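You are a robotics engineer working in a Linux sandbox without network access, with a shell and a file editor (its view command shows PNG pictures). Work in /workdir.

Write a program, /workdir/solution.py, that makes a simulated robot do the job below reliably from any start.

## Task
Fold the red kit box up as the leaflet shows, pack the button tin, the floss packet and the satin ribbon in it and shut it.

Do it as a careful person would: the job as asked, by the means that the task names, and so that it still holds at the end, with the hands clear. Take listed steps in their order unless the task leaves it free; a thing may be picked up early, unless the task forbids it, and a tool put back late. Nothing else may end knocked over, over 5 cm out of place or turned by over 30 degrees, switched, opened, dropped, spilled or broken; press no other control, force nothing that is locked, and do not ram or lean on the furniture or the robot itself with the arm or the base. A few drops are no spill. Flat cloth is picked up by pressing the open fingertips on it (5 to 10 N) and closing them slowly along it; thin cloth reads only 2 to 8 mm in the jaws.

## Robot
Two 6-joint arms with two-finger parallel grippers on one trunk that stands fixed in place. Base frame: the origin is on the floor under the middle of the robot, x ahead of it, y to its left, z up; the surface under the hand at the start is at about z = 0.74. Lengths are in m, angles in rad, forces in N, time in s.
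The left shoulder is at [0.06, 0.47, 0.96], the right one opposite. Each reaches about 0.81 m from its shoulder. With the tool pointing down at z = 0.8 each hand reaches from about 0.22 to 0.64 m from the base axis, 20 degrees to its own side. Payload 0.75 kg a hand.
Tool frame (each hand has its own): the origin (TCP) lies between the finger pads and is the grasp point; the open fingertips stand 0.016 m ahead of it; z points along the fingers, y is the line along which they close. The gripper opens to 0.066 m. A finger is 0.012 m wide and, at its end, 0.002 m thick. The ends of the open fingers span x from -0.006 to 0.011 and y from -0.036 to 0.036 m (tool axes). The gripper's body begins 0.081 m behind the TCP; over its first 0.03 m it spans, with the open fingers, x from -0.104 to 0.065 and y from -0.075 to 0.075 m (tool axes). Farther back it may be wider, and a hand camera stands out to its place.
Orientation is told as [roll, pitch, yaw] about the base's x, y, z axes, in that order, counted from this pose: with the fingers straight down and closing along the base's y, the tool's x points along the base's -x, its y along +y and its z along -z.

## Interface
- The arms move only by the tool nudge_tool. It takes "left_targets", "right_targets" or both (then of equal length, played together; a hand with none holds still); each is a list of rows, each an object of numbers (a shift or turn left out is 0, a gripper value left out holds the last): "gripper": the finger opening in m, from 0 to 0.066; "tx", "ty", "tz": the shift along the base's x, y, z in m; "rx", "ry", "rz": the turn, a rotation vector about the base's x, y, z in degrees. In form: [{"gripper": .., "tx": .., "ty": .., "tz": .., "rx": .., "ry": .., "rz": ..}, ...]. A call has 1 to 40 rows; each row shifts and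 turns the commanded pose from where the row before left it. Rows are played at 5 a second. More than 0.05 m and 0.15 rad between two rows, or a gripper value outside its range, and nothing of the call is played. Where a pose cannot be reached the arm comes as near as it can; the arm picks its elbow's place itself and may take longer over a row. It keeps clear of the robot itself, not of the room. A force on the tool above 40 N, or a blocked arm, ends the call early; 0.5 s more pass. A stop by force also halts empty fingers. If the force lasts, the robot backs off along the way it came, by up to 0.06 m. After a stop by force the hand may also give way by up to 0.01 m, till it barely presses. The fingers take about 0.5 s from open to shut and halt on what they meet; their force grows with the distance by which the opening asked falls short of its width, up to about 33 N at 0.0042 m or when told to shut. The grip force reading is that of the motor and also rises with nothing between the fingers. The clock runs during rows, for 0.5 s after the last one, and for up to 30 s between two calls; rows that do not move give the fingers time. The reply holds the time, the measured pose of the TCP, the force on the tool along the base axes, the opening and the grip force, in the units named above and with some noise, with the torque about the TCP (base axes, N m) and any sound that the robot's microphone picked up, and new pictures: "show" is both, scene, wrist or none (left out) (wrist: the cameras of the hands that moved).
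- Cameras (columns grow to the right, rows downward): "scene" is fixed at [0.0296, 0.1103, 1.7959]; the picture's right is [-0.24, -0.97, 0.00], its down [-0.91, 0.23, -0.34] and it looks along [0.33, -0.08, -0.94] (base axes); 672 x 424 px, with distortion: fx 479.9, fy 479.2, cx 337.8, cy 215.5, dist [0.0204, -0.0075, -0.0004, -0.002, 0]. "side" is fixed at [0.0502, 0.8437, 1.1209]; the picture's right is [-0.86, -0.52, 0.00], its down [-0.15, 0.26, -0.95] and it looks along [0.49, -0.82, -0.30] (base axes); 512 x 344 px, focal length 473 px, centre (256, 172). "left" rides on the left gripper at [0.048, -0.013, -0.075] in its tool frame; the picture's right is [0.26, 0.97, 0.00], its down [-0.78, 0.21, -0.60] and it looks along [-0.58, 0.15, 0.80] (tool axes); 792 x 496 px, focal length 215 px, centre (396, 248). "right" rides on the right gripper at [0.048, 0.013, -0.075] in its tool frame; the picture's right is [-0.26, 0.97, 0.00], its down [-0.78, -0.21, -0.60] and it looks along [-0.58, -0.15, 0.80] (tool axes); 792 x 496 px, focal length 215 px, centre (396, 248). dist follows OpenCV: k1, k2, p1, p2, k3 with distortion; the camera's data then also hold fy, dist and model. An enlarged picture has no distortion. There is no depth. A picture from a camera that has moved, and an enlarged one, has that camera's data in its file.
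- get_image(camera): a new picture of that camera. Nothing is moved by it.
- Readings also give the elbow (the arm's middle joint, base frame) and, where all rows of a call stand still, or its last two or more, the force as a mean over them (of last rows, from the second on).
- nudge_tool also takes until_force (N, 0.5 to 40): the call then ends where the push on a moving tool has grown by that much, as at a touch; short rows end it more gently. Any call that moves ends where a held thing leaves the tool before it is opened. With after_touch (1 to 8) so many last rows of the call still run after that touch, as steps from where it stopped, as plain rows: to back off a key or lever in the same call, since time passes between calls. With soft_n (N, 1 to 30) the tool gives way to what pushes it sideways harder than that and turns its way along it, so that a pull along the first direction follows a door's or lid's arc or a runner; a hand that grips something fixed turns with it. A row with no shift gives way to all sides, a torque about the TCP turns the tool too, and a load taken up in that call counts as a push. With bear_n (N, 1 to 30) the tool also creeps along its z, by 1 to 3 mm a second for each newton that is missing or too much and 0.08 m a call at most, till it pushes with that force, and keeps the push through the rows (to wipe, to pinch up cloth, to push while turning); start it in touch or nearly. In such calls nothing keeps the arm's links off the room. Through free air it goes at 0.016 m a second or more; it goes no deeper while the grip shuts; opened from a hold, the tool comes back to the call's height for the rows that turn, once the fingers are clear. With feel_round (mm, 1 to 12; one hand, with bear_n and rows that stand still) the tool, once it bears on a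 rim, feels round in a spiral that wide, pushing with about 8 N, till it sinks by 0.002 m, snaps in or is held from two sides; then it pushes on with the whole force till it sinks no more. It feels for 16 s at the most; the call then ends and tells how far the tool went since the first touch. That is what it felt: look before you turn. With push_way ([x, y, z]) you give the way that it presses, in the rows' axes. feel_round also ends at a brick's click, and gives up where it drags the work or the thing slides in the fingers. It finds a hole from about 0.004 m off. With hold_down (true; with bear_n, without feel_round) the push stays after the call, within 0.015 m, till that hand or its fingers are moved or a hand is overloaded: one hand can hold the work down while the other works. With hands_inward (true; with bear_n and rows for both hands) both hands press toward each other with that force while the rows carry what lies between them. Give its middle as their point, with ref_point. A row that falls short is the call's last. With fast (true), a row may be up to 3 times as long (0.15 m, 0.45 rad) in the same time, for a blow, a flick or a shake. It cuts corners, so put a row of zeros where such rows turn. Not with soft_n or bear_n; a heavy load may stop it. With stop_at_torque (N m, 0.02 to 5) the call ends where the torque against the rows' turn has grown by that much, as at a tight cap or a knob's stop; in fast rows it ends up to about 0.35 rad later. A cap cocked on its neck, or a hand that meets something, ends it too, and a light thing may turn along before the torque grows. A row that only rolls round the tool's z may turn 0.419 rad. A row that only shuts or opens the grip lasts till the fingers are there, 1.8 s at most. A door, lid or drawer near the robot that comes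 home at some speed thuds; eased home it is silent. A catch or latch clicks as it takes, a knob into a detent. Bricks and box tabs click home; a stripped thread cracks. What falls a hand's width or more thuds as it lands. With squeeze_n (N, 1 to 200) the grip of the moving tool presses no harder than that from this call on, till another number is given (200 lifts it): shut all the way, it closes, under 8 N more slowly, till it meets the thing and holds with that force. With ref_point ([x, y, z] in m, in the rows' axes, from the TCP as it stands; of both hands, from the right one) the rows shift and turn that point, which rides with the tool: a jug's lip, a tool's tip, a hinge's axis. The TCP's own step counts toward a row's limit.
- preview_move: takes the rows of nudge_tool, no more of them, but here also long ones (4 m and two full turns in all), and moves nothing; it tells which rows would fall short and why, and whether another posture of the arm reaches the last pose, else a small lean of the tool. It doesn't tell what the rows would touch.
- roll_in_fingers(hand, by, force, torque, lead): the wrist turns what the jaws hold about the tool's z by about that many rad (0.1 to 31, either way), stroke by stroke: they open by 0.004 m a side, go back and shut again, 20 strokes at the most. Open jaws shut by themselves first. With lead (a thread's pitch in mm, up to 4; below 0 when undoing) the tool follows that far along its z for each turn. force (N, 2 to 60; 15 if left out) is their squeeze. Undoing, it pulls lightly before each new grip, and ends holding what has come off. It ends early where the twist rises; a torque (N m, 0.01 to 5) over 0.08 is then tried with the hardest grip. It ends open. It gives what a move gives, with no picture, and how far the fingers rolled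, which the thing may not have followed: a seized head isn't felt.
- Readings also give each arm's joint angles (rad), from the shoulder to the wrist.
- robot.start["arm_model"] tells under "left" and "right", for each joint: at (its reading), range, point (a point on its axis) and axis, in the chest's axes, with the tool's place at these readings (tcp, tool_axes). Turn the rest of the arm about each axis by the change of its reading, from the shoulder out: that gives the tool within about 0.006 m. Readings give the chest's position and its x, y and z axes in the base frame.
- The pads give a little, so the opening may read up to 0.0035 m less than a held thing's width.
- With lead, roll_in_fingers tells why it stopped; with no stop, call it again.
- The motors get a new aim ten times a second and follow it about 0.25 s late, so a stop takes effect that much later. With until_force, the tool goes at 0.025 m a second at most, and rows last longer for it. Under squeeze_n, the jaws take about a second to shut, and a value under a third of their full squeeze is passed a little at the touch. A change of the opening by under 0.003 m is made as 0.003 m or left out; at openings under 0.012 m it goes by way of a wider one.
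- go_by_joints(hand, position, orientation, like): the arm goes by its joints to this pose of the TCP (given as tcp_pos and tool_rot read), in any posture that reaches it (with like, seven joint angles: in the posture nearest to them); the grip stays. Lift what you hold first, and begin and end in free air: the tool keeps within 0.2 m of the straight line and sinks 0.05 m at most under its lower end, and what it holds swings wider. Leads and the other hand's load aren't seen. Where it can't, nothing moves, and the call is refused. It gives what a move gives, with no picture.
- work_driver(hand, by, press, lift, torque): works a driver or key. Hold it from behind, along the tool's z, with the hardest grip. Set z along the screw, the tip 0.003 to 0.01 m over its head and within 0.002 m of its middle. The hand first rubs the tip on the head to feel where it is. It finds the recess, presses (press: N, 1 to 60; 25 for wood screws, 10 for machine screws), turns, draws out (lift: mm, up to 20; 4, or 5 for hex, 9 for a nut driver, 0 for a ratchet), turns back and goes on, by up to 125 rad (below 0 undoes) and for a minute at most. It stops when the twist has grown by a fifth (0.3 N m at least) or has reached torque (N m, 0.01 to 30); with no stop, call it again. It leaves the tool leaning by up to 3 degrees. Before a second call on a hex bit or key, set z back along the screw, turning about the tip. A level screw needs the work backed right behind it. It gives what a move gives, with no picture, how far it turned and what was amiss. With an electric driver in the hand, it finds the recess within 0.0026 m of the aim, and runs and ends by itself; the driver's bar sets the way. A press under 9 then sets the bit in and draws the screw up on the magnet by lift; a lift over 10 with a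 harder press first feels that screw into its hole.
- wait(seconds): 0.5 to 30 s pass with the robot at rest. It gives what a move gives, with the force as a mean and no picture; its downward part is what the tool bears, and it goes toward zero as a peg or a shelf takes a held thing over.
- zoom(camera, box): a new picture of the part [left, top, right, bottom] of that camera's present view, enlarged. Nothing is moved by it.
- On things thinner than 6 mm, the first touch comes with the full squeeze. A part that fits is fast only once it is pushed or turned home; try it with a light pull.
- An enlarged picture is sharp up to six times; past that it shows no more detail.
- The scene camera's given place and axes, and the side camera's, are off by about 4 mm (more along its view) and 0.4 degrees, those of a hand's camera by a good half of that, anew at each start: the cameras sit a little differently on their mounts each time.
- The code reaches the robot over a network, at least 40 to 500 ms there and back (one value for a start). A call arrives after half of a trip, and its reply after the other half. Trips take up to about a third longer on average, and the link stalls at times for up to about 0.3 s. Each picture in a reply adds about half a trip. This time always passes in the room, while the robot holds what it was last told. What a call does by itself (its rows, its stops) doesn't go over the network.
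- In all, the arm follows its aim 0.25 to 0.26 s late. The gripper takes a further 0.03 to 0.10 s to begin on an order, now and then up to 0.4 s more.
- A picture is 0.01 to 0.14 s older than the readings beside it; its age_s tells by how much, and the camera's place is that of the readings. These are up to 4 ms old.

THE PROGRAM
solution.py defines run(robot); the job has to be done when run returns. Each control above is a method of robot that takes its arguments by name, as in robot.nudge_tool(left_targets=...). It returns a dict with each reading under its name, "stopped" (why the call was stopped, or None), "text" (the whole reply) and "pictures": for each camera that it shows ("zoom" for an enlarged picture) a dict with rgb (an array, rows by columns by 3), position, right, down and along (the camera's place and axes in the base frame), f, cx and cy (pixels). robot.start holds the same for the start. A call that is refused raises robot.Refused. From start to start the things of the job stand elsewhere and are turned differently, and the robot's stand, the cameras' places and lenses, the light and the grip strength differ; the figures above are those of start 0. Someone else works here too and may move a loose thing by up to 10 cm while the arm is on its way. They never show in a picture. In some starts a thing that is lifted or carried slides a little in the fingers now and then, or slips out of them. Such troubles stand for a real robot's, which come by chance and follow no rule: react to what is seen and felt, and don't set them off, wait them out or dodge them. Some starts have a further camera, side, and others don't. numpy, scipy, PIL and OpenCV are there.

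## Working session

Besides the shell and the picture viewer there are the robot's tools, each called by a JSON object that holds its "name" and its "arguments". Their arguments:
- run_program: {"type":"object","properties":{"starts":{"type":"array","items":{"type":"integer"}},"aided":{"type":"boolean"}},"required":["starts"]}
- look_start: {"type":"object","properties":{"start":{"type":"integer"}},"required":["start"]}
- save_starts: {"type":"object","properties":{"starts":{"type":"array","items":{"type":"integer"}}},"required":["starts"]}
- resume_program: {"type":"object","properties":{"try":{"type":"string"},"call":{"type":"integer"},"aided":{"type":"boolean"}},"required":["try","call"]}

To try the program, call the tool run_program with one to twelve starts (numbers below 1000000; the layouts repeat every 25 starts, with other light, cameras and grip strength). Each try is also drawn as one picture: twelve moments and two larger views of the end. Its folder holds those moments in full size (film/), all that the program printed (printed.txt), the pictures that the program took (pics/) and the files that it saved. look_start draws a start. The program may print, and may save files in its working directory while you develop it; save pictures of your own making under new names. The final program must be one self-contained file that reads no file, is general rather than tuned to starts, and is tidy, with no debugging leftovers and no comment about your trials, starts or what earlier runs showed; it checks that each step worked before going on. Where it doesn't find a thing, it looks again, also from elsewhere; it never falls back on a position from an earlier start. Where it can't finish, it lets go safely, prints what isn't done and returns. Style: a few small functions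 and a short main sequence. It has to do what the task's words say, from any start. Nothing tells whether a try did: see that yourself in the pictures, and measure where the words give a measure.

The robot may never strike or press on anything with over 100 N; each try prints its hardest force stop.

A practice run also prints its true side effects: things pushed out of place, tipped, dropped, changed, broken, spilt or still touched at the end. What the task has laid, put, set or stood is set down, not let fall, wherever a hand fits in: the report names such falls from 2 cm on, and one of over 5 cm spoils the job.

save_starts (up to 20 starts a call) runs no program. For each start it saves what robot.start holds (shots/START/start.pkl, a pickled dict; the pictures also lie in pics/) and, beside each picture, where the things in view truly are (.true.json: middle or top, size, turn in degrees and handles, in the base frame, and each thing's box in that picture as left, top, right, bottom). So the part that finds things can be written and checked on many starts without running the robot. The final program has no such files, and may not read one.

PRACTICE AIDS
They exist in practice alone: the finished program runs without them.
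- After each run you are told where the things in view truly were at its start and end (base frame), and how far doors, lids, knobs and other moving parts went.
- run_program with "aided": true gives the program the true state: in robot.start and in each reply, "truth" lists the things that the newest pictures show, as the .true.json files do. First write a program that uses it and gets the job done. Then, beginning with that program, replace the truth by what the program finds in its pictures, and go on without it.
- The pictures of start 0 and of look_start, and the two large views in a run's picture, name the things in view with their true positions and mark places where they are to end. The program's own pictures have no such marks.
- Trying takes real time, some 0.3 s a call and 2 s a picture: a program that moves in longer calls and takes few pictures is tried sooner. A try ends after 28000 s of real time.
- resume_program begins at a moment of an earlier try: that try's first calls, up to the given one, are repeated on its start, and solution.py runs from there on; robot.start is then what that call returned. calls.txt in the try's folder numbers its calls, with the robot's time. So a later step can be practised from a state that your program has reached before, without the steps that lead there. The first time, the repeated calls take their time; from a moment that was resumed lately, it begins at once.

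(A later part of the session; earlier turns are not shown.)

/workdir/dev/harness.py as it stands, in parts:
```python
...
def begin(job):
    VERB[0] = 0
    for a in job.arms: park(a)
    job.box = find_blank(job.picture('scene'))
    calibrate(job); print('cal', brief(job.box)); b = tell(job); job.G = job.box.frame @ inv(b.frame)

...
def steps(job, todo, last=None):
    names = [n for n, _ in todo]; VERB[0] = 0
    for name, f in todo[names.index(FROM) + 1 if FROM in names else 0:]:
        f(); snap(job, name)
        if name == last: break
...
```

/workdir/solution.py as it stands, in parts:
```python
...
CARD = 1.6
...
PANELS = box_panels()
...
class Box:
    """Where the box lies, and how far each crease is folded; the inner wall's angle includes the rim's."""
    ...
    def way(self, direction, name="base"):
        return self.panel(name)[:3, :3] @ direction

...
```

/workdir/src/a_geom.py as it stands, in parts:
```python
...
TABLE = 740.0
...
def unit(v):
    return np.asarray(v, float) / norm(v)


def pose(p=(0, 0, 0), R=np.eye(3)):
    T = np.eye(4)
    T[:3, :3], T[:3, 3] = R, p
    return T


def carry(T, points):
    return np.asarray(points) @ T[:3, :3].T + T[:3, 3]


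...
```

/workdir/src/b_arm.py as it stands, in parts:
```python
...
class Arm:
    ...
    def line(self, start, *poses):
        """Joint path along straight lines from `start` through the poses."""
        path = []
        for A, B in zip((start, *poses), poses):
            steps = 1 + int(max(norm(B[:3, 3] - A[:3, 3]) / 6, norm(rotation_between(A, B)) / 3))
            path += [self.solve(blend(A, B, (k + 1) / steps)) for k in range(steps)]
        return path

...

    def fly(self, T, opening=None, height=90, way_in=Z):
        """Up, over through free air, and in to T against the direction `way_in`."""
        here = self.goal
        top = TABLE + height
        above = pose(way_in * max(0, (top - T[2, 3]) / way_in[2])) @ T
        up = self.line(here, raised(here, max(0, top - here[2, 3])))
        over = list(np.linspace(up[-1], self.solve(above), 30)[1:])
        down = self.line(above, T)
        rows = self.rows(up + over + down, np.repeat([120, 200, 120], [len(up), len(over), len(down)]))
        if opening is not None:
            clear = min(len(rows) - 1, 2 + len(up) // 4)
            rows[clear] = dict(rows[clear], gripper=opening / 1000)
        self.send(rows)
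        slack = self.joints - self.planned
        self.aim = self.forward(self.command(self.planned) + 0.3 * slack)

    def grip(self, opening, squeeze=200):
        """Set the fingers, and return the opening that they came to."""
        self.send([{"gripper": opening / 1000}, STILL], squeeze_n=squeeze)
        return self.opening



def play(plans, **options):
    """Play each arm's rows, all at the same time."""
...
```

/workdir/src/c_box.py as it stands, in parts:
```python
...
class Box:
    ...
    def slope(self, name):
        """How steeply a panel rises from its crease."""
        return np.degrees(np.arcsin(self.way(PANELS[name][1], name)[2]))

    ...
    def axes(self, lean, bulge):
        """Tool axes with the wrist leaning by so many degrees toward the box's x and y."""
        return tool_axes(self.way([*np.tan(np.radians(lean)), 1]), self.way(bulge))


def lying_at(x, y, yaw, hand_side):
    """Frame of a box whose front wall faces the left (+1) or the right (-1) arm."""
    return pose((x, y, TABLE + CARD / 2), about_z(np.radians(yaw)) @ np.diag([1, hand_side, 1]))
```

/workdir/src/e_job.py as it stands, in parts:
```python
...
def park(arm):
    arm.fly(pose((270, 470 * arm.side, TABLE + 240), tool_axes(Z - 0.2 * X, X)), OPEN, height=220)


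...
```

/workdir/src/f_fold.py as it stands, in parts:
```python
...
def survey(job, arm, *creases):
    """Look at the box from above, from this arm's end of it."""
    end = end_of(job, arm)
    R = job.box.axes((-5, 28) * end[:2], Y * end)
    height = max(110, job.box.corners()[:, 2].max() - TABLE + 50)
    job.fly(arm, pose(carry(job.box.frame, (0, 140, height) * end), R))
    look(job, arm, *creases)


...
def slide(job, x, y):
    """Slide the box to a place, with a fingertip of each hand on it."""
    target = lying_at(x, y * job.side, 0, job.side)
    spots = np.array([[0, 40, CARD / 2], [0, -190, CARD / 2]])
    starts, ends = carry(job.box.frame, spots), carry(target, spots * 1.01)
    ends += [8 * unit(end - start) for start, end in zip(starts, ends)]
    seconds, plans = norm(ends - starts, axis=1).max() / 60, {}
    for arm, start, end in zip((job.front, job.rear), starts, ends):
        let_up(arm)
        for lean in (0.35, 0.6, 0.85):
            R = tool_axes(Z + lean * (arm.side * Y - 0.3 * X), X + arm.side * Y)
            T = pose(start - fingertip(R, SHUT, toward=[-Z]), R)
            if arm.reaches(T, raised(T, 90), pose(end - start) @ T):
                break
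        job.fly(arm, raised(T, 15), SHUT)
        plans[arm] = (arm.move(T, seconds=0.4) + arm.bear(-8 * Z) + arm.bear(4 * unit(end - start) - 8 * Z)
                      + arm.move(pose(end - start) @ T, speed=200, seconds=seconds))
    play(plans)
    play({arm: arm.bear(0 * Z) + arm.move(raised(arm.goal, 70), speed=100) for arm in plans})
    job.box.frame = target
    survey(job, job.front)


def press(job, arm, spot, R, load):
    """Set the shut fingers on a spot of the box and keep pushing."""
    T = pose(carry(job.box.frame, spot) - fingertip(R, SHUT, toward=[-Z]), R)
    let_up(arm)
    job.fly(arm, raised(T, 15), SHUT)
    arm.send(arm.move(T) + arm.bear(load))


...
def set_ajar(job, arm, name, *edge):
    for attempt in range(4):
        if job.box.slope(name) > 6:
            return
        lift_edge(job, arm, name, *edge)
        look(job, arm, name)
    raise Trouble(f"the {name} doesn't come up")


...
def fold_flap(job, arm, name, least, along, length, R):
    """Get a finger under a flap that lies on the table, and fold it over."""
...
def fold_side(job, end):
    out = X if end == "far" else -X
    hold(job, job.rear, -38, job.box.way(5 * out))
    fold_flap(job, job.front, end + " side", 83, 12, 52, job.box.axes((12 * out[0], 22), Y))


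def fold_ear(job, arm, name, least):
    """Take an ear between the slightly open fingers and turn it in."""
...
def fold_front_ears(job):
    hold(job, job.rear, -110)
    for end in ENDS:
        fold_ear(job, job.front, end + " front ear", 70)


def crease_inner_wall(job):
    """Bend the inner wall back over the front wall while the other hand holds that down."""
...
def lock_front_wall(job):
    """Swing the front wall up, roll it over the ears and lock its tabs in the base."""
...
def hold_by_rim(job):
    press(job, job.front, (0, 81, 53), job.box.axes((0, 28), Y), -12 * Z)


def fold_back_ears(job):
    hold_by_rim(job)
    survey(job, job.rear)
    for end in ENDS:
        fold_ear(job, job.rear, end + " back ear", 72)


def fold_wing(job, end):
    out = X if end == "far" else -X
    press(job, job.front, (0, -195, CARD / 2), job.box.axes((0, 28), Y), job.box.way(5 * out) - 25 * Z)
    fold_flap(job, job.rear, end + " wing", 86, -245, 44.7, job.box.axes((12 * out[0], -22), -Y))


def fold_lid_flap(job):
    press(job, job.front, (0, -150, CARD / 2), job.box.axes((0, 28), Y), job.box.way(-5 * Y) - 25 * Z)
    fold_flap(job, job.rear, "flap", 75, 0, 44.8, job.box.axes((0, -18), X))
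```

```bash
cd /workdir; cat dev/harness.py dev/mk.py dev/s9.py dev/check.py dev/post.py dev/p.sh; cat /tmp/w/s1.py
```

```text
# ======================= DEV HARNESS =======================
import pickle, traceback, base64, inspect
np.set_printoptions(precision=1, suppress=True, linewidth=220)
def short_name(n, side):
    n = n[12:]; r, l = ('near', 'far') if side > 0 else ('far', 'near')
    n = n.replace('right', r).replace('left', l).replace('lid wing', 'wing')
    return {'front wall': 'front', 'wall top': 'rim', 'inner wall': 'inner', 'back wall': 'back', 'lid flap': 'flap'}.get(n, n)
class Proxy:
    def __init__(s, robot): s.r = robot; s.start = robot.start; s.Refused = robot.Refused; s.n = 0; s.truth = robot.start.get('truth'); s.last = robot.start; s.snaps = {}; s.looks = []; s.calls = []
    def __getattr__(s, name):
        def f(**kw):
            r = getattr(s.r, name)(**kw); s.n += 1
            if r.get('pictures'): s.truth = r.get('truth')
            if 'clock' in r: s.last = r
            s.calls.append((s.n, name, kw, {k: v for k, v in r.items() if k != 'pictures'}))
            t = r['text']; k = t.lower().find('sound')
            if k >= 0 or r['stopped']: print(f'  #{s.n} !!', r['stopped'], t[k:k+100].split('\n')[0] if k >= 0 else '')
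            return r
        return f
def true_box(job):
    side = job.side; T = job.robot.truth or []; ang = dict(job.box.angles); piv = {}; c = None
    for t in T:
        if t['name'] == 'red kit box': c = t
        elif 'now' in t and t['name'].startswith('red kit box'):
            n = short_name(t['name'], side)
            if n in PANELS: ang[n] = t['now']; piv[n] = 1000 * np.array(t['pivot'])
            else: print('   other', t)
    if 'inner' in piv: ang['inner'] += ang['rim']
    G = getattr(job, 'G', np.eye(4)); b0 = Box(inv(G) @ job.box.frame, ang)
    def f(x):
        b = shifted(b0, x); e = [x * 1e-3]
        if c: e.append(b.frame[:2, 3] - 1000 * np.array(c['centre'][:2]))
        for n, p in piv.items():
            e.append(np.cross(p - b.spot(n, 0, 0), b.way(np.cross(PANELS[n][1], Z), n)) * (1 if PANELS[n][0] == 'base' or abs(ang[PANELS[n][0]]) < 2 else 0.3))
        return np.concatenate(e)
    return Box(G @ shifted(b0, least_squares(f, np.zeros(3)).x).frame, ang), c, set(piv)
def brief(b): return f"({b.frame[0,3]:.1f},{b.frame[1,3]:.1f},{np.degrees(np.arctan2(b.frame[1,0],b.frame[0,0])):.1f}) " + ' '.join(f"{''.join(w[0] for w in n.split()) if ' ' in n else n}={a:.0f}" for n, a in b.angles.items() if abs(a) > 1.5)
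def tell(job, camera='scene'):
    job.picture(camera); b, c, _ = true_box(job); print(f'  #{job.robot.n} TRUE', brief(b), c and c['tilt'] or ''); return b
def scene_zoom(job):
    v = View(job.robot.start['pictures']['scene']) if not hasattr(job, 'scene') else job.scene
    job.robot.get_image(camera='scene')
def truth_look(job, arm, *creases):
    belief = (job.box.frame, dict(job.box.angles))
    v = job.view(arm); b, c, seen = true_box(job); job.box = b; z = scene_zoom(job); b, c, seen2 = true_box(job); seen |= seen2
    job.robot.looks.append(dict(n=job.robot.n, arm=arm.name, camera=v.camera, creases=creases, belief=belief, true=(b.frame, b.angles), seen=seen))
    print(f'  #{job.robot.n} TRUE', brief(b), c and c['tilt'] or ''); job.box = b
_play = play; VERB = [1]
def play(plans, **o):
    try: _play(plans, **o)
    finally:
      for self in plans:
        r = self.robot.last; e = self.tool[:3, 3] - self.goal[:3, 3]
        st = [s.function for s in inspect.stack(0)[1:6] if s.function not in ('send', 'go')]
        if VERB[0]: print(f"#{self.robot.n} t={r['clock']:.0f} {self.name[0]} {st[0]}<{st[1]} err{e} rot{rotation_between(self.goal, self.tool)} F{np.array(r[self.name+'_wrist_force'])} w={self.opening:.1f}")
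def snap(job, name):
    st = {k: v for k, v in job.__dict__.items() if k not in ('robot', 'arms', 'box')}
    job.robot.snaps[name] = (job.robot.n, pickle.dumps((st, [{k: v for k, v in a.__dict__.items() if k != 'robot'} for a in job.arms], job.box.frame, job.box.angles)))
    print(f'== {name} #{job.robot.n} t={job.robot.last["clock"]:.0f}')
def restore(job, n, blob):
    st, arms, frame, angles = pickle.loads(base64.b64decode(blob)); job.__dict__.update(st); job.box = Box(frame, angles); job.robot.n = n
    for a, d in zip(job.arms, arms): a.__dict__.update(d)
def begin(job):
    VERB[0] = 0
    for a in job.arms: park(a)
    job.box = find_blank(job.picture('scene'))
    calibrate(job); print('cal', brief(job.box)); b = tell(job); job.G = job.box.frame @ inv(b.frame)

def tip_in_box(job, arm, finger=None):
    T = arm.tool; return carry(inv(job.box.frame), T[:3, 3] + fingertip(T[:3, :3], arm.opening, finger, [-Z])) + [0, 0, CARD / 2]
def force(job, arm): return inv(job.box.frame)[:3, :3] @ job.robot.last[arm.name + '_wrist_force']
def zoom_at(job, arm, p, size=70):
    v = job.view(arm); u = v.project(p)
    job.robot.zoom(camera=arm.name, box=[int(max(0, u[0]-size)), int(max(0, u[1]-size*.63)), int(min(791, u[0]+size)), int(min(495, u[1]+size*.63))])
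def steps(job, todo, last=None):
    names = [n for n, _ in todo]; VERB[0] = 0
    for name, f in todo[names.index(FROM) + 1 if FROM in names else 0:]:
        f(); snap(job, name)
        if name == last: break
def run(robot):
    robot = Proxy(robot); job = Job(robot)
    try:
        if RESUME: restore(job, *min(RESUME, key=lambda r: norm(np.subtract(r[0], robot.start['left_joint angles'] + robot.start['right_joint angles'])))[1:])
        if RESUME: snap(job, 'resumed')
        script(job)
    except Exception: print(traceback.format_exc())
    pickle.dump((robot.snaps, robot.looks, robot.calls), open('dev.pkl', 'wb'))
    print('\n' * 3000)
"""mk.py script.py [snapname try...]: build solution.py for a dev run"""
import sys,glob,pickle,base64
s=''.join(open(f).read() for f in sorted(glob.glob('/workdir/src/[a-y]_*.py')))+open('/workdir/dev/harness.py').read()
res=[]
for t in sys.argv[3:]:
    d=glob.glob(f'/workdir/runs/{t}*')[0]; snaps,_,calls=pickle.load(open(d+'/dev.pkl','rb')); n,blob=snaps[sys.argv[2]]
    q=[r['left_joint angles']+r['right_joint angles'] for k,_,_,r in calls if k<=n and 'left_joint angles' in r][-1]
    res.append((q,n,base64.b64encode(blob).decode())); print('resume',d.split('/')[-1],'call',n)
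s+=f'RESUME = {res!r}\nFROM = {(sys.argv+[None])[2]!r}\n'+open(sys.argv[1]).read()
compile(s,'solution.py','exec'); open('/workdir/solution.py','w').write(s)
look = truth_look
def script(job):
    steps(job, [('cal', lambda: begin(job)), ('slide1', lambda: slide(job, 447, 0)), ('near', lambda: fold_side(job, 'near')), ('slide2', lambda: slide(job, 375, 45)),
        ('far', lambda: fold_side(job, 'far')),
        ('ears', lambda: (hold(job, job.rear, -110), fold_ear(job, job.front, 'far front ear', 68), fold_ear(job, job.front, 'near front ear', 68))),
        ('slide3', lambda: slide(job, 385, -25)), ('hem', lambda: crease_hem(job)),
        ('roll', lambda: roll_front(job))])
"""offline kinematic + clearance check: python3 check.py side script"""
import sys,glob,pickle,inspect
from scipy.spatial import cKDTree
for f in sorted(glob.glob('/workdir/src/[a-y]_*.py')): exec(compile(open(f).read(),f,'exec'))
np.set_printoptions(precision=2, suppress=True, linewidth=200)
def boxpts(x,y,z,st=7):
    g=[np.linspace(a,b,2+int(abs(b-a)/st)) for a,b in (x,y,z)]; P=np.stack(np.meshgrid(*g),-1).reshape(-1,3)
    m=np.zeros(len(P),bool)
    for k,(a,b) in enumerate((x,y,z)): m|=(P[:,k]==a)|(P[:,k]==b)
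    return P[m]
def finger(w,s):
    P=[]
    for d in np.r_[0:30:3,30:92:6]:
        k=min(d,65); P.append(boxpts((-3.5-.404*k,7.5+.25*k),(w/2-.35+.105*min(d,50),w/2+1.15+.445*min(d,58)),(16-d,16-d),5)*[1,s,1])
    return np.concatenate(P)
def body(side): return np.concatenate([boxpts((-18,18),(-75,75),(-100,-75)),boxpts((36,62),(-13*side-12,-13*side+12),(-88,-62)),boxpts((-115,-60),(-25,25),(-140,-85)),boxpts((-60,-18),(-20,20),(-110,-90)),boxpts((-25,25),(-40,40),(-225,-100),10)])
BODY={s:body(s) for s in (1,-1)}; FING={}
def cloud(arm,q,w):
    T=arm.forward(q); w=round(w)
    if w not in FING: FING[w]=np.r_[finger(w,1),finger(w,-1)]
    wr=T[:3,3]-T[:3,2]*200; F=about_z(q[0])@about_y(q[1]+q[2])
    fore=boxpts((-25,25),(-35,35),(-300,0),14)@F.T+wr
    return carry(T,FING[w]),np.r_[carry(T,BODY[arm.side]),fore]
def panelpts(box):
    r,c=np.nonzero(BLANK[::8,::8]>=0); n=BLANK[::8,::8][r,c]; P=np.c_[c*4-400,r*4-400,0*r]; F=panel_frames(box)[n]
    return np.einsum('nij,nj->ni',F[:,:3,:3],P)+F[:,:3,3],n
NAMES=list(PANELS); CLOCK=[0]
_rows=Arm.rows
_step=Arm.step
def rows(self,path,speeds,seconds=0):
    self.log=getattr(self,'log',[])+list(path[::3])+[path[-1]]; return _rows(self,path,speeds,seconds)
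def step(self,q):
    if inspect.stack(0)[1].function not in ('<genexpr>','bear'): self.log=getattr(self,'log',[])+[q]
    return _step(self,q)
Arm.step=step
def play(plans,**o):
    for a,r in plans.items(): send(a,r)
def send(self,rows,**o):
    CLOCK[0]+=len(rows)*.2+.9; self.joints=self.planned
    w0=self.opening
    for r in rows:
        if 'gripper' in r: self.opening=max(1000*r['gripper'],HELD[0] if len(rows)==2 else 0)
    log=getattr(self,'log',[]); self.log=[]
    if not log or QUIET[0]: return
    other=[a for a in JOB.arms if a is not self][0]; tree=cKDTree(np.concatenate(cloud(other,other.planned,other.opening)))
    bp,bn=panelpts(JOB.box); up=bp[:,2]>TABLE+5; bp,bn=np.r_[bp[up],[[0,0,0]]],np.r_[bn[up],0]; bt=cKDTree(bp)
    m=dict(table=999,hand=999,leaf=999,slab=999); hitb=(999,''); hitf=(999,'')
    for k,q in enumerate(log):
        f,b=cloud(self,q,self.opening if k>len(log)/4 else w0); a=np.r_[f,b]
        m['table']=min(m['table'],b[:,2].min()-TABLE); m['hand']=min(m['hand'],tree.query(a[::2],distance_upper_bound=120)[0].min())
        l=a[(a[:,2]<TABLE+270)&(a[:,1]>-200)&(a[:,1]<450)]
        if len(l): m['leaf']=min(m['leaf'],(605+0.36*(l[:,2]-TABLE)-l[:,0]).min())
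        m['slab']=min(m['slab'],np.hypot(np.maximum(a[:,0]-175,0),np.maximum(a[:,2]-835,0)).min())
        d,i=bt.query(b,distance_upper_bound=60); j=d.argmin()
        if d[j]<hitb[0]: hitb=(d[j],NAMES[bn[i[j]]])
        d,i=bt.query(f,distance_upper_bound=60); j=d.argmin()
        if d[j]<hitf[0]: hitf=(d[j],NAMES[bn[i[j]]])
    Q=np.array(log); st=[s.function for s in inspect.stack()[1:5] if s.function not in ('<module>','main','play')]
    print(f"{'<'.join(st)[:38]:38s} {'F' if self is JOB.front else 'L'} n{len(rows):2d} q2<{Q[:,1].max():.2f} q4 {abs(Q[:,3]).max():.1f} q5 {Q[:,4].min():.2f}..{Q[:,4].max():.2f} q6 {abs(Q[:,5]).max():.1f} |",' '.join(f'{k} {v:.0f}' for k,v in m.items() if v<60),'|',*(f'{t} {h[1]} {h[0]:.0f}' for t,h in (('body',hitb),('fing',hitf)) if h[0]<25))
Arm.rows=rows; Arm.send=send; QUIET=[False]; HELD=[1.0]
class R:
    start=pickle.load(open('/workdir/shots/0/start.pkl','rb'))
    def wait(seconds): CLOCK[0]+=seconds
JOB=job=Job(R); SIDE=int(sys.argv[1]); job.box=Box(lying_at(440,40*SIDE,0,SIDE))
def look(*a,**k): pass
exec(open(sys.argv[2]).read()); print('clock',round(CLOCK[0]))
"""post.py run from to: tip positions in the box frame for each call"""
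import sys,glob,pickle
for f in sorted(glob.glob('/workdir/src/[a-y]_*.py')): exec(compile(open(f).read(),f,'exec'))
np.set_printoptions(precision=1, suppress=True, linewidth=200)
class R: start=pickle.load(open('/workdir/shots/0/start.pkl','rb'))
def load(run):
    d=glob.glob(f'/workdir/runs/{run}*')[0]; snaps,looks,calls=pickle.load(open(d+'/dev.pkl','rb'))
    job=Job(R)
    if snaps: blob=list(snaps.values())[0][1]
    else:
        import re,base64
        blob=base64.b64decode(re.search(r"RESUME = \(\d+, '(.*?)'\)",open(d+'/solution.py').read()).group(1))
    st,arms,frame,angles=pickle.loads(blob); job.__dict__.update(st); job.box=Box(frame,angles)
    for a,s in zip(job.arms,arms): a.__dict__.update(s)
    return d,job,snaps,looks,calls
if __name__=='__main__':
  d,job,snaps,looks,calls=load(sys.argv[1])
  for n,name,kw,r in calls:
    for l in looks:
        if l['n']<=n: job.box=Box(*l['true'])
    if name!='nudge_tool' or not int(sys.argv[2])<=n<=int(sys.argv[3]): continue
    for a in job.arms:
        if a.name+'_targets' in kw:
            a.take_readings(r); T=a.tool; I=inv(job.box.frame)
            tips=[carry(I,T[:3,3]+fingertip(T[:3,:3],a.opening,s*T[:3,1],[-Z]))+[0,0,CARD/2] for s in (1,-1)]
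            print(n,a.name[0],len(kw[a.name+'_targets']),'tips',*(tips if a.opening>3 else tips[:1]),'F',I[:3,:3]@r[a.name+'_wrist_force'],f'w={a.opening:.1f}',r['stopped'] or '')
#!/bin/bash
# p.sh NNN [width]: printed output of a run
for d in /workdir/runs/$1_*; do echo "== $(basename $d)"; grep -v '^ *$' $d/printed.txt | grep -v '^    \|^  File\|was stopped\|were stopped' | sed 's/(the readings are.*//' | cut -c1-${2:-230}; done
job.box=Box(lying_at(390,-25*SIDE,0,SIDE),{**dict.fromkeys(PANELS,0.),'far side':85,'near side':85,'far front ear':74,'near front ear':74,'front':50,'inner':80})
QUIET[0]=True
for a in job.arms: park(a)
hold(job,job.rear,-60)
QUIET[0]=False
for e in ENDS: stand_side(job,e)
job.box.angles.update({'front':90,'rim':90,'inner':180,'far side':89,'near side':89,'far front ear':90,'near front ear':90})
job.fly(job.rear, pose(job.box.way((0,-150,70)))@job.rear.goal)
fold_back_ears(job)
```

View /workdir/start0/pics/000_scene.png

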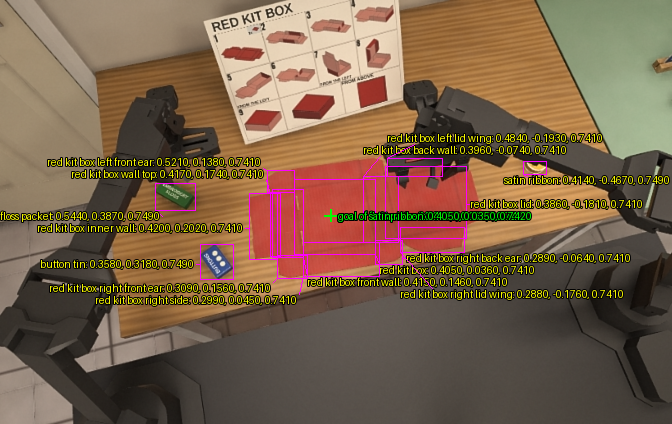

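```bash
cd /workdir; ls runs | tr '\n' ' '; ls runs/038_start6 runs/038_start6/film; ls runs/038_start6/pics | head; ls pics shots /tmp/w | head -80; nproc; free -g
```

```text
002_start0 003_start0 004_start0 005_start0 006_start0 007_start0 008_start0 009_start0 010_start0 011_start0 011_start1 011_start6 012_start0 012_start6 013_start6 014_start0 014_start6 015_start0 015_start6 015_start7 016_start0 017_start0 017_start6 017_start7 018_start31 018_start56 018_start6 019_start6 020_start0 020_start6 021_start0 022_start0 022_start6 023_start0 024_start0 025_start0 026_start0 026_start6 027_start6 028_start6 029_start6 030_start6 031_start6 032_start6 033_start6 034_start6 035_start6 036_start6 037_start6 038_start6 runs/038_start6:
calls.txt
dev.pkl
film
film.png
pics
printed.txt
solution.py

runs/038_start6/film:
00_409s.png
01_409s.png
02_429s.png
03_431s.png
04_448s.png
05_450s.png
06_459s.png
07_461s.png
08_464s.png
09_466s.png
10_472s.png
11_472s.png
221_scene.json
221_scene.png
224_right.json
224_right.png
225_scene.json
225_scene.png
229_right.json
229_right.png
230_scene.json
230_scene.png
/tmp/w:
base.py
cal1.py
cal2.py
cal3.py
cal4.py
cal5.py
cal6.py
cal7.py
cal8.py
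pnp.pkl
reach.py
s1.py
s2.py
st.py
stiff.py
stiff2.py
t1.py
t2.py
top.py

pics:

shots:
0
1
10
11
2
3
4
5
6
7
8
9
2
               total        used        free      shared  buff/cache   available
Mem:               3           0           3           0           0           3
Swap:              0           0           0
```

```bash
cd /workdir; cat > /tmp/w/s1.py <<'E'
A={**dict.fromkeys(PANELS,0.),'front':90,'rim':90,'inner':180,'far side':89,'near side':89,'far front ear':90,'near front ear':90}
for lean,x in ((28,0),(40,0),(28,-45),(40,-30)):
  job.box=Box(lying_at(385,-25*SIDE,0,SIDE),A)
  QUIET[0]=True
  for a in job.arms: park(a)
  QUIET[0]=False
  print(lean,x)
  press(job, job.front, (x, 81, 53), job.box.axes((0, lean), Y), -12 * Z)
  survey(job, job.rear)
  for end in ENDS: fold_ear(job, job.rear, end + " back ear", 72)
E
python3 dev/check.py 1 /tmp/w/s1.py
```

```text
28 0
fly<fly<press                          F n20 q2<0.56 q4 0.6 q5 0.66..1.16 q6 1.9 |  | fing front 17
press                                  F n 7 q2<0.59 q4 0.6 q5 0.63..0.65 q6 1.9 |  | fing front 2
fly<fly<survey                         L n19 q2<0.32 q4 0.7 q5 0.59..1.16 q6 1.6 |  |
fly<fly<push<crease                    L n35 q2<0.79 q4 0.7 q5 0.59..1.17 q6 1.6 |  | fing far back ear 11
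push<crease<fold_ear                   L n26 q2<0.91 q4 0.0 q5 1.00..1.17 q6 1.7 | hand 60 | fing far back ear 1
go<crease<fold_ear                     L n14 q2<0.91 q4 0.0 q5 1.02..1.17 q6 1.7 | hand 60 | fing far side 3
fly<fly<survey<crease                  L n23 q2<0.75 q4 0.7 q5 0.59..1.15 q6 1.6 |  | fing far back ear 3
fly<fly<push<crease                    L n11 q2<0.49 q4 0.7 q5 0.59..0.90 q6 2.5 | slab 58 | fing near back ear 11
push<crease<fold_ear                   L n26 q2<0.70 q4 0.0 q5 0.75..0.96 q6 2.5 | hand 7 slab 59 | fing near back ear 1
go<crease<fold_ear                     L n14 q2<0.70 q4 0.0 q5 0.88..0.96 q6 1.2 | hand 7 | fing near side 6
fly<fly<survey<crease                  L n18 q2<0.61 q4 0.7 q5 0.59..1.03 q6 1.6 |  | fing near back ear 3
40 0
let_up<press                           F n 8 q2<-0.61 q4 0.0 q5 1.18..1.23 q6 0.0 |  |
fly<fly<press                          F n21 q2<0.55 q4 1.1 q5 0.59..1.23 q6 1.4 |  | fing rim 16
press                                  F n 7 q2<0.59 q4 1.1 q5 0.58..0.59 q6 1.4 | table 59 | fing front 2
fly<fly<survey                         L n19 q2<0.32 q4 0.7 q5 0.59..1.16 q6 1.6 |  |
fly<fly<push<crease                    L n35 q2<0.79 q4 0.7 q5 0.59..1.17 q6 1.6 |  | fing far back ear 11
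push<crease<fold_ear                   L n26 q2<0.91 q4 0.0 q5 1.00..1.17 q6 1.7 |  | fing far back ear 1
go<crease<fold_ear                     L n14 q2<0.91 q4 0.0 q5 1.02..1.17 q6 1.7 |  | fing far side 3
fly<fly<survey<crease                  L n23 q2<0.75 q4 0.7 q5 0.59..1.15 q6 1.6 |  | fing far back ear 3
fly<fly<push<crease                    L n11 q2<0.49 q4 0.7 q5 0.59..0.90 q6 2.5 | slab 58 | fing near back ear 11
push<crease<fold_ear                   L n26 q2<0.70 q4 0.0 q5 0.75..0.96 q6 2.5 | hand 27 slab 59 | fing near back ear 1
go<crease<fold_ear                     L n14 q2<0.70 q4 0.0 q5 0.88..0.96 q6 1.2 | hand 27 | fing near side 6
fly<fly<survey<crease                  L n18 q2<0.61 q4 0.7 q5 0.59..1.03 q6 1.6 |  | fing near back ear 3
28 -45
let_up<press                           F n 8 q2<-0.61 q4 0.0 q5 1.18..1.23 q6 0.0 |  |
fly<fly<press                          F n20 q2<0.48 q4 0.6 q5 0.57..1.23 q6 1.9 |  | fing front 17
press                                  F n 7 q2<0.51 q4 0.7 q5 0.54..0.56 q6 1.9 |  | fing front 2
fly<fly<survey                         L n19 q2<0.32 q4 0.7 q5 0.59..1.16 q6 1.6 |  |
fly<fly<push<crease                    L n35 q2<0.79 q4 0.7 q5 0.59..1.17 q6 1.6 |  | fing far back ear 11
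push<crease<fold_ear                   L n26 q2<0.91 q4 0.0 q5 1.00..1.17 q6 1.7 |  | fing far back ear 1
go<crease<fold_ear                     L n14 q2<0.91 q4 0.0 q5 1.02..1.17 q6 1.7 |  | fing far side 3
fly<fly<survey<crease                  L n23 q2<0.75 q4 0.7 q5 0.59..1.15 q6 1.6 |  | fing far back ear 3
fly<fly<push<crease                    L n11 q2<0.49 q4 0.7 q5 0.59..0.90 q6 2.5 | slab 58 | fing near back ear 11
push<crease<fold_ear                   L n26 q2<0.70 q4 0.0 q5 0.75..0.96 q6 2.5 | hand 23 slab 59 | fing near back ear 1
go<crease<fold_ear                     L n14 q2<0.70 q4 0.0 q5 0.88..0.96 q6 1.2 | hand 23 | fing near side 6
fly<fly<survey<crease                  L n18 q2<0.61 q4 0.7 q5 0.59..1.03 q6 1.6 |  | fing near back ear 3
40 -30
let_up<press                           F n 8 q2<-0.61 q4 0.0 q5 1.18..1.23 q6 0.0 |  |
fly<fly<press                          F n21 q2<0.50 q4 1.2 q5 0.54..1.23 q6 1.4 |  | fing rim 17
press                                  F n 7 q2<0.54 q4 1.2 q5 0.53..0.54 q6 1.3 | table 59 | fing front 2
fly<fly<survey                         L n19 q2<0.32 q4 0.7 q5 0.59..1.16 q6 1.6 |  |
fly<fly<push<crease                    L n35 q2<0.79 q4 0.7 q5 0.59..1.17 q6 1.6 |  | fing far back ear 11
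push<crease<fold_ear                   L n26 q2<0.91 q4 0.0 q5 1.00..1.17 q6 1.7 |  | fing far back ear 1
go<crease<fold_ear                     L n14 q2<0.91 q4 0.0 q5 1.02..1.17 q6 1.7 |  | fing far side 3
fly<fly<survey<crease                  L n23 q2<0.75 q4 0.7 q5 0.59..1.15 q6 1.6 |  | fing far back ear 3
fly<fly<push<crease                    L n11 q2<0.49 q4 0.7 q5 0.59..0.90 q6 2.5 | slab 58 | fing near back ear 11
push<crease<fold_ear                   L n26 q2<0.70 q4 0.0 q5 0.75..0.96 q6 2.5 | hand 29 slab 59 | fing near back ear 1
go<crease<fold_ear                     L n14 q2<0.70 q4 0.0 q5 0.88..0.96 q6 1.2 | hand 29 | fing near side 6
fly<fly<survey<crease                  L n18 q2<0.61 q4 0.7 q5 0.59..1.03 q6 1.6 |  | fing near back ear 3
clock 323
```

```bash
cd /workdir; python3 - <<'E'
import re
s=open('src/f_fold.py').read()
s=s.replace("press(job, job.front, (0, 81, 53), job.box.axes((0, 28), Y), -12 * Z)","press(job, job.front, (-30, 81, 53), job.box.axes((0, 40), Y), -12 * Z)")
s=s.replace("""    for attempt in range(4):
        if job.box.slope(name) > 6:""","""    for attempt in range(8):
        if job.box.slope(name) > 6:""")
open('src/f_fold.py','w').write(s)
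s=open('dev/harness.py').read()
s=s.replace("""            t = r['text']; k = t.lower().find('sound')
            if k >= 0 or r['stopped']: print(f'  #{s.n} !!', r['stopped'], t[k:k+100].split('\\n')[0] if k >= 0 else '')
""","""            if r.get('heard') or r['stopped']: print(f'  #{s.n} !!', r['stopped'], r.get('heard'))
""")
open('dev/harness.py','w').write(s)
E
cat > /tmp/w/s1.py <<'E'
A={**dict.fromkeys(PANELS,0.),'front':90,'rim':90,'inner':180,'far side':89,'near side':89,'far front ear':90,'near front ear':90,'far back ear':75,'near back ear':75}
for x,y,what in ((385,120,'far'),(385,120,'near'),(440,120,'near'),(385,120,'flap'),(440,120,'flap')):
  job.box=Box(lying_at(x,y*SIDE,0,SIDE),A)
  QUIET[0]=True
  for a in job.arms: park(a)
  QUIET[0]=False
  print(x,y,what)
  try: fold_lid_flap(job) if what=='flap' else fold_wing(job,what)
  except Trouble as e: print(e)
E
python3 dev/check.py 1 /tmp/w/s1.py | grep -v let_up
```

```text
385 120 far
fly<fly<press<fold_wing                F n22 q2<0.96 q4 0.4 q5 0.75..1.16 q6 2.3 | table 53 |
press<fold_wing                        F n 7 q2<0.99 q4 0.4 q5 0.73..0.74 q6 2.2 | table 38 | body far back ear 20
fly<fly<lift_edge<set_ajar             L n22 q2<0.94 q4 0.5 q5 1.15..1.26 q6 2.0 | hand 56 leaf 47 |
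lift_edge<set_ajar<push<crease         L n18 q2<0.93 q4 0.5 q5 1.06..1.13 q6 1.9 | table 54 hand 44 leaf 50 |
lift_edge<set_ajar<push<crease         L n19 q2<0.93 q4 0.5 q5 1.06..1.15 q6 1.9 | table 55 hand 36 leaf 49 |
fly<fly<push<crease                    L n 9 q2<0.93 q4 0.5 q5 1.09..1.26 q6 2.0 | table 52 hand 48 leaf 51 | fing far wing 16
go<push<crease<fold_flap               L n14 q2<0.91 q4 0.6 q5 0.88..1.08 q6 1.9 | table 51 hand 14 leaf 59 | fing far wing 0
go<crease<fold_flap<fold_wing          L n 9 q2<0.77 q4 0.6 q5 0.88..1.03 q6 1.9 | hand 14 | fing far wing 21
fly<fly<survey<crease                  L n 8 q2<0.76 q4 0.5 q5 0.65..1.11 q6 2.1 | hand 0 | fing far wing 18
385 120 near
fly<fly<press<fold_wing                F n22 q2<0.96 q4 0.4 q5 0.75..1.23 q6 2.3 | table 53 |
press<fold_wing                        F n 7 q2<0.99 q4 0.4 q5 0.73..0.74 q6 2.2 | table 38 | body far back ear 20
the right hand can't reach [ 269. -133.  821.]
440 120 near
fly<fly<press<fold_wing                F n23 q2<1.12 q4 0.4 q5 0.93..1.23 q6 2.3 | table 53 |
press<fold_wing                        F n 7 q2<1.15 q4 0.4 q5 0.91..0.92 q6 2.2 | table 38 | body far back ear 20
the right hand can't reach [ 324. -133.  792.]Traceback (most recent call last):
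  File "/workdir/dev/check.py", line 66, in <module>
    exec(open(sys.argv[2]).read()); print('clock',round(CLOCK[0]))
    ~~~~^^^^^^^^^^^^^^^^^^^^^^^^^^
  File "<string>", line 5, in <module>
  File "/workdir/src/e_job.py", line 48, in park
    arm.fly(pose((270, 470 * arm.side, TABLE + 240), tool_axes(Z - 0.2 * X, X)), OPEN, height=220)
    ~~~~~~~^^^^^^^^^^^^^^^^^^^^^^^^^^^^^^^^^^^^^^^^^^^^^^^^^^^^^^^^^^^^^^^^^^^^^^^^^^^^^^^^^^^^^^^
  File "/workdir/src/b_arm.py", line 157, in fly
    up = self.line(here, raised(here, max(0, top - here[2, 3])))
  File "/workdir/src/b_arm.py", line 109, in line
    path += [self.solve(blend(A, B, (k + 1) / steps)) for k in range(steps)]
             ~~~~~~~~~~^^^^^^^^^^^^^^^^^^^^^^^^^^^^^^
  File "/workdir/src/b_arm.py", line 84, in solve
    raise Trouble(f"the {self.name} hand can't reach {T[:3, 3].round()}")
Trouble: the left hand can't reach [440. -66. 948.]
```

```bash
cd /workdir; python3 - <<'E'
s=open('src/b_arm.py').read()
old=s[s.index("    def fly(self, T"):s.index("        over = list(np.linspace")]
new='''    def above(self, T, height):
        """T raised to a height over the table, and drawn toward the shoulder if the reach asks for it."""
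        rise, home = max(0, TABLE + height - T[2, 3]), unit((self.shoulder - T[:3, 3]) * [1, 1, 0])
        options = [pose(rise * (Z + share * home)) @ T for share in (0, 0.15, 0.3, 0.6, 1)]
        return next(filter(self.reaches, options), options[0])

    def fly(self, T, opening=None, height=90):
        """Up, over through free air, and down to T."""
        above = self.above(T, height)
        up = self.line(self.goal, self.above(self.goal, height))
'''
s=s.replace(old,new).replace("        return self.opening\n\n\n\n","        return self.opening\n\n\n")
open('src/b_arm.py','w').write(s)
s=open('src/f_fold.py').read()
s=s.replace("""    job.fly(arm, pose(carry(job.box.frame, (0, 140, height) * end), R))
""","""    out = 340 if any(PANELS[name][0] == "lid" for name in creases) else 140
    job.fly(arm, pose(carry(job.box.frame, (0, out, height) * end), R))
""")
s=s.replace("""    press(job, job.front, (0, -195, CARD / 2), job.box.axes((0, 28), Y), job.box.way(5 * out) - 25 * Z)
    fold_flap(job, job.rear, end + " wing", 86, -245, 44.7, job.box.axes((12 * out[0], -22), -Y))
""","""    press(job, job.front, (-45 * out[0], -195, CARD / 2), job.box.axes((0, 28), Y), job.box.way(5 * out) - 25 * Z)
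    fold_flap(job, job.rear, end + " wing", 86, -255, 44.7, job.box.axes((12 * out[0], -18 - 6 * out[0]), -Y))
""")
open('src/f_fold.py','w').write(s)
E
cat > /tmp/w/s1.py <<'E'
A={**dict.fromkeys(PANELS,0.),'front':90,'rim':90,'inner':180,'far side':89,'near side':89,'far front ear':90,'near front ear':90,'far back ear':75,'near back ear':75}
for x,y,what in ((390,130,'far'),(435,170,'near'),(435,170,'flap'),(390,130,'flap')):
  job.box=Box(lying_at(x,y*SIDE,0,SIDE),A)
  QUIET[0]=True
  for a in job.arms: park(a)
  QUIET[0]=False
  print(x,y,what)
  try: fold_lid_flap(job) if what=='flap' else fold_wing(job,what)
  except Trouble as e: print(e)
E
python3 dev/check.py 1 /tmp/w/s1.py | grep -v let_up
```

```text
390 130 far
fly<fly<press<fold_wing                F n22 q2<0.85 q4 0.5 q5 0.63..1.16 q6 2.3 | table 53 | body near side 12
press<fold_wing                        F n 7 q2<0.88 q4 0.5 q5 0.60..0.62 q6 2.2 | table 38 | body near back ear 11
fly<fly<lift_edge<set_ajar             L n22 q2<0.95 q4 0.5 q5 1.15..1.25 q6 1.9 | leaf 42 |
lift_edge<set_ajar<push<crease         L n18 q2<0.94 q4 0.5 q5 1.05..1.13 q6 1.9 | table 49 leaf 45 |
lift_edge<set_ajar<push<crease         L n19 q2<0.94 q4 0.5 q5 1.05..1.14 q6 1.9 | table 50 leaf 44 |
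fly<fly<push<crease                    L n 9 q2<0.94 q4 0.5 q5 1.09..1.25 q6 1.9 | table 47 leaf 46 | fing far wing 16
go<push<crease<fold_flap               L n14 q2<0.92 q4 0.6 q5 0.87..1.07 q6 1.9 | table 46 hand 47 leaf 53 | fing far wing 1
go<crease<fold_flap<fold_wing          L n 9 q2<0.77 q4 0.6 q5 0.87..1.03 q6 1.9 | hand 47 | fing far wing 21
fly<fly<survey<crease                  L n10 q2<0.76 q4 0.7 q5 0.62..1.10 q6 1.9 |  | fing far wing 18
435 170 near
fly<fly<press<fold_wing                F n22 q2<1.07 q4 0.4 q5 0.93..1.23 q6 2.2 | table 53 | body far side 12
press<fold_wing                        F n 7 q2<1.10 q4 0.5 q5 0.91..0.92 q6 2.1 | table 38 | body far back ear 11
fly<fly<lift_edge<set_ajar             L n24 q2<0.53 q4 0.1 q5 0.45..1.16 q6 2.7 | slab 54 |
lift_edge<set_ajar<push<crease         L n18 q2<0.58 q4 0.1 q5 0.44..0.45 q6 2.7 | slab 57 |
lift_edge<set_ajar<push<crease         L n19 q2<0.58 q4 0.1 q5 0.45..0.53 q6 2.7 | slab 55 |
fly<fly<push<crease                    L n 8 q2<0.57 q4 0.1 q5 0.44..0.63 q6 2.7 | slab 56 | fing near wing 16
go<push<crease<fold_flap               L n14 q2<0.67 q4 0.1 q5 0.44..0.60 q6 2.6 | hand 38 | fing near wing 1
go<crease<fold_flap<fold_wing          L n 9 q2<0.67 q4 0.1 q5 0.55..0.60 q6 2.5 | hand 38 | fing near wing 22
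fly<fly<survey<crease                  L n11 q2<0.54 q4 0.6 q5 0.57..0.69 q6 2.5 |  | fing near wing 17
435 170 flap
fly<fly<press<fold_lid_flap            F n22 q2<0.83 q4 0.6 q5 0.71..1.23 q6 2.0 | table 53 | fing near back ear 14
press<fold_lid_flap                    F n 7 q2<0.86 q4 0.6 q5 0.69..0.70 q6 1.9 | table 38 | fing near back ear 4
fly<fly<lift_edge<set_ajar             L n15 q2<0.62 q4 0.4 q5 0.71..1.16 q6 0.3 |  |
lift_edge<set_ajar<push<crease         L n18 q2<0.68 q4 0.4 q5 0.69..0.70 q6 0.3 |  |
lift_edge<set_ajar<push<crease         L n19 q2<0.68 q4 0.4 q5 0.70..0.77 q6 0.4 |  |
fly<fly<push<crease                    L n 8 q2<0.66 q4 0.4 q5 0.70..0.85 q6 0.4 |  | fing flap 16
go<push<crease<fold_flap               L n13 q2<0.76 q4 0.4 q5 0.70..0.83 q6 0.5 | hand 34 | fing flap 2
go<crease<fold_flap<fold_lid_flap      L n 8 q2<0.76 q4 0.4 q5 0.77..0.83 q6 0.5 | hand 34 | fing flap 18
fly<fly<survey<crease                  L n19 q2<0.64 q4 0.6 q5 0.69..0.86 q6 1.6 |  | fing flap 17
390 130 flap
fly<fly<press<fold_lid_flap            F n22 q2<0.83 q4 0.5 q5 0.65..1.23 q6 2.2 | table 53 | fing near back ear 14
press<fold_lid_flap                    F n 7 q2<0.86 q4 0.5 q5 0.63..0.64 q6 2.1 | table 38 | fing far back ear 4
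fly<fly<lift_edge<set_ajar             L n13 q2<0.49 q4 0.5 q5 0.59..1.16 q6 0.2 |  |
lift_edge<set_ajar<push<crease         L n18 q2<0.54 q4 0.5 q5 0.57..0.59 q6 0.2 |  |
lift_edge<set_ajar<push<crease         L n19 q2<0.54 q4 0.5 q5 0.58..0.65 q6 0.3 |  |
fly<fly<push<crease                    L n 8 q2<0.52 q4 0.5 q5 0.58..0.75 q6 0.3 |  | fing flap 16
go<push<crease<fold_flap               L n13 q2<0.59 q4 0.5 q5 0.58..0.69 q6 0.4 | hand 34 | fing flap 2
go<crease<fold_flap<fold_lid_flap      L n 8 q2<0.59 q4 0.4 q5 0.65..0.69 q6 0.4 | hand 34 | fing flap 18
fly<fly<survey<crease                  L n19 q2<0.49 q4 0.7 q5 0.62..0.75 q6 1.5 |  | fing flap 17
clock 226
```

```bash
cd /workdir; python3 - <<'E'
s=open('src/f_fold.py').read()
s=s.replace("press(job, job.front, (-45 * out[0], -195, CARD / 2), job.box.axes((0, 28), Y)","press(job, job.front, (-45 * out[0], -195, CARD / 2), job.box.axes((0, 20), Y)")
s=s.replace("press(job, job.front, (0, -150, CARD / 2), job.box.axes((0, 28), Y)","press(job, job.front, (0, -160, CARD / 2), job.box.axes((0, 26), Y)")
s=s.replace("""def fold_back_ears(job):
    hold_by_rim(job)
    survey(job, job.rear)
""","""def fold_back_ears(job):
    survey(job, job.rear)
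    hold_by_rim(job)
""")
open('src/f_fold.py','w').write(s)
E
python3 dev/check.py 1 /tmp/w/s1.py | grep -v let_up | grep 'press<\|go<push'
cat > dev/s9.py <<'E'
look = truth_look
def script(job):
    steps(job, [('cal', lambda: begin(job)), ('slide1', lambda: slide(job, 447, 0)), ('near', lambda: fold_side(job, 'near')), ('slide2', lambda: slide(job, 375, 45)),
        ('far', lambda: fold_side(job, 'far')), ('ears', lambda: fold_front_ears(job)),
        ('slide3', lambda: slide(job, 385, -25)), ('hem', lambda: crease_inner_wall(job)),
        ('lock', lambda: lock_front_wall(job)), ('bears', lambda: fold_back_ears(job)),
        ('slide4', lambda: slide(job, 390, 130)), ('fwing', lambda: fold_wing(job, 'far')),
        ('slide5', lambda: slide(job, 435, 150)), ('nwing', lambda: fold_wing(job, 'near')), ('flap', lambda: fold_lid_flap(job))])
E
cat > /tmp/w/s2.py <<'E'
A={**dict.fromkeys(PANELS,0.),'front':90,'rim':90,'inner':180,'far side':89,'near side':89,'far front ear':90,'near front ear':90}
job.box=Box(lying_at(385,-25*SIDE,0,SIDE),A)
QUIET[0]=True
for a in job.arms: park(a)
QUIET[0]=False
fold_back_ears(job)
slide(job,390,130)
job.box.angles['far wing']=90
slide(job,435,150)
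E
python3 dev/check.py 1 /tmp/w/s2.py
```

```text
fly<fly<press<fold_wing                F n23 q2<0.91 q4 0.3 q5 0.81..1.16 q6 2.5 |  | body near side 25
press<fold_wing                        F n 7 q2<0.94 q4 0.3 q5 0.79..0.81 q6 2.4 | table 58 | body near side 14
go<push<crease<fold_flap               L n14 q2<0.92 q4 0.6 q5 0.87..1.07 q6 1.9 | table 46 hand 33 leaf 53 | fing far wing 1
fly<fly<press<fold_wing                F n22 q2<1.17 q4 0.3 q5 1.13..1.26 q6 2.3 |  | body far side 25
fly<fly<press<fold_lid_flap            F n22 q2<0.86 q4 0.5 q5 0.75..1.16 q6 2.1 | table 58 | fing far back ear 20
press<fold_lid_flap                    F n 7 q2<0.89 q4 0.5 q5 0.73..0.74 q6 2.0 | table 43 | fing near back ear 11
go<push<crease<fold_flap               L n13 q2<0.76 q4 0.4 q5 0.70..0.83 q6 0.5 | hand 21 | fing flap 2
fly<fly<press<fold_lid_flap            F n22 q2<0.86 q4 0.4 q5 0.70..1.23 q6 2.2 | table 58 | fing near back ear 20
press<fold_lid_flap                    F n 7 q2<0.89 q4 0.5 q5 0.68..0.70 q6 2.2 | table 43 | fing far back ear 11
go<push<crease<fold_flap               L n13 q2<0.59 q4 0.5 q5 0.58..0.69 q6 0.4 | hand 21 | fing flap 2
fly<fly<survey<fold_back_ears          L n19 q2<0.32 q4 0.7 q5 0.59..1.16 q6 1.6 |  |
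fly<fly<press<hold_by_rim              F n21 q2<0.50 q4 1.2 q5 0.54..1.16 q6 1.4 |  | fing rim 17
press<hold_by_rim<fold_back_ears       F n 7 q2<0.54 q4 1.2 q5 0.53..0.54 q6 1.3 | table 59 | fing front 2
fly<fly<push<crease                    L n35 q2<0.79 q4 0.7 q5 0.59..1.17 q6 1.6 |  | fing far back ear 11
push<crease<fold_ear<fold_back_ears    L n26 q2<0.91 q4 0.0 q5 1.00..1.17 q6 1.7 |  | fing far back ear 1
go<crease<fold_ear<fold_back_ears      L n14 q2<0.91 q4 0.0 q5 1.02..1.17 q6 1.7 |  | fing far side 3
fly<fly<survey<crease                  L n23 q2<0.75 q4 0.7 q5 0.59..1.15 q6 1.6 |  | fing far back ear 3
fly<fly<push<crease                    L n11 q2<0.49 q4 0.7 q5 0.59..0.90 q6 2.5 | slab 58 | fing near back ear 11
push<crease<fold_ear<fold_back_ears    L n26 q2<0.70 q4 0.0 q5 0.75..0.96 q6 2.5 | hand 29 slab 59 | fing near back ear 1
go<crease<fold_ear<fold_back_ears      L n14 q2<0.70 q4 0.0 q5 0.88..0.96 q6 1.2 | hand 29 | fing near side 6
fly<fly<survey<crease                  L n18 q2<0.61 q4 0.7 q5 0.59..1.03 q6 1.6 |  | fing near back ear 3
let_up<slide                           F n 8 q2<0.52 q4 1.2 q5 0.53..0.55 q6 1.4 |  | fing front 7
fly<fly<slide                          F n14 q2<0.75 q4 1.1 q5 0.55..0.76 q6 1.5 |  | fing rim 1
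fly<fly<slide                          L n13 q2<0.44 q4 0.7 q5 0.42..0.59 q6 1.6 |  |
slide                                  F n26 q2<0.78 q4 0.6 q5 0.41..0.61 q6 1.5 | hand 8 | body front 25 fing inner 0
slide                                  L n26 q2<0.71 q4 0.7 q5 0.39..0.53 q6 1.4 |  | body near back ear 23 fing near back ear 3
slide                                  F n 9 q2<0.52 q4 0.5 q5 0.42..0.58 q6 1.1 |  |
slide                                  L n 9 q2<0.70 q4 0.3 q5 0.54..0.68 q6 1.4 |  |
fly<fly<survey<slide                   F n11 q2<0.34 q4 0.7 q5 0.59..0.67 q6 1.3 |  |
fly<fly<slide                          F n13 q2<0.50 q4 0.7 q5 0.44..0.67 q6 1.3 |  | fing rim 1
fly<fly<slide                          L n 6 q2<0.67 q4 0.3 q5 0.55..0.71 q6 1.4 |  |
slide                                  F n17 q2<0.61 q4 0.5 q5 0.41..0.51 q6 0.9 |  | body front 25 fing inner 0
slide                                  L n17 q2<0.84 q4 0.3 q5 0.52..0.67 q6 1.4 |  | fing far wing 2
slide                                  F n 9 q2<0.59 q4 0.5 q5 0.52..0.67 q6 1.0 |  | fing front 1
slide                                  L n 9 q2<0.83 q4 0.3 q5 0.68..0.81 q6 1.4 |  | fing far wing 6
fly<fly<survey<slide                   F n11 q2<0.43 q4 0.7 q5 0.68..0.76 q6 1.3 |  |
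clock 128
```

```bash
cd /workdir; python3 - <<'E'
s=open('src/f_fold.py').read()
s=s.replace("(-45 * out[0], -195, CARD / 2), job.box.axes((0, 20), Y)","(-35 * out[0], -195, CARD / 2), job.box.axes((0, 22), Y)")
s=s.replace("spots = np.array([[0, 40, CARD / 2], [0, -190, CARD / 2]])","spots = np.array([[0, 40 if job.box.angles[\"front\"] < 20 else 0, CARD / 2], [0, -200, CARD / 2]])")
open('src/f_fold.py','w').write(s)
E
sed -i 's/slide(job, 435, 150)/slide(job, 430, 170)/' dev/s9.py; sed -i 's/(435,170/(430,170/g' /tmp/w/s1.py
python3 dev/check.py 1 /tmp/w/s1.py | grep -v let_up | grep 'press<\|go<push\|reach'; python3 dev/mk.py dev/s9.py
```

```text
fly<fly<press<fold_wing                F n23 q2<0.91 q4 0.3 q5 0.79..1.16 q6 2.4 |  |
press<fold_wing                        F n 7 q2<0.94 q4 0.3 q5 0.76..0.78 q6 2.4 | table 53 | body near back ear 20
go<push<crease<fold_flap               L n14 q2<0.92 q4 0.6 q5 0.87..1.07 q6 1.9 | table 46 hand 36 leaf 53 | fing far wing 1
fly<fly<press<fold_wing                F n22 q2<1.07 q4 0.3 q5 1.00..1.23 q6 2.3 |  |
press<fold_wing                        F n 7 q2<1.10 q4 0.3 q5 0.98..0.99 q6 2.2 | table 53 | body far back ear 20
go<push<crease<fold_flap               L n14 q2<0.66 q4 0.1 q5 0.44..0.60 q6 2.6 | hand 26 | fing near wing 1
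fly<fly<press<fold_lid_flap            F n22 q2<0.85 q4 0.5 q5 0.74..1.23 q6 2.1 | table 58 | fing near back ear 20
press<fold_lid_flap                    F n 7 q2<0.88 q4 0.5 q5 0.71..0.73 q6 2.0 | table 43 | fing far back ear 11
go<push<crease<fold_flap               L n13 q2<0.74 q4 0.4 q5 0.69..0.82 q6 0.5 | hand 21 | fing flap 2
fly<fly<press<fold_lid_flap            F n22 q2<0.86 q4 0.4 q5 0.70..1.23 q6 2.2 | table 58 | fing near back ear 20
press<fold_lid_flap                    F n 7 q2<0.89 q4 0.5 q5 0.68..0.70 q6 2.2 | table 43 | fing far back ear 11
go<push<crease<fold_flap               L n13 q2<0.59 q4 0.5 q5 0.58..0.69 q6 0.4 | hand 21 | fing flap 2
```

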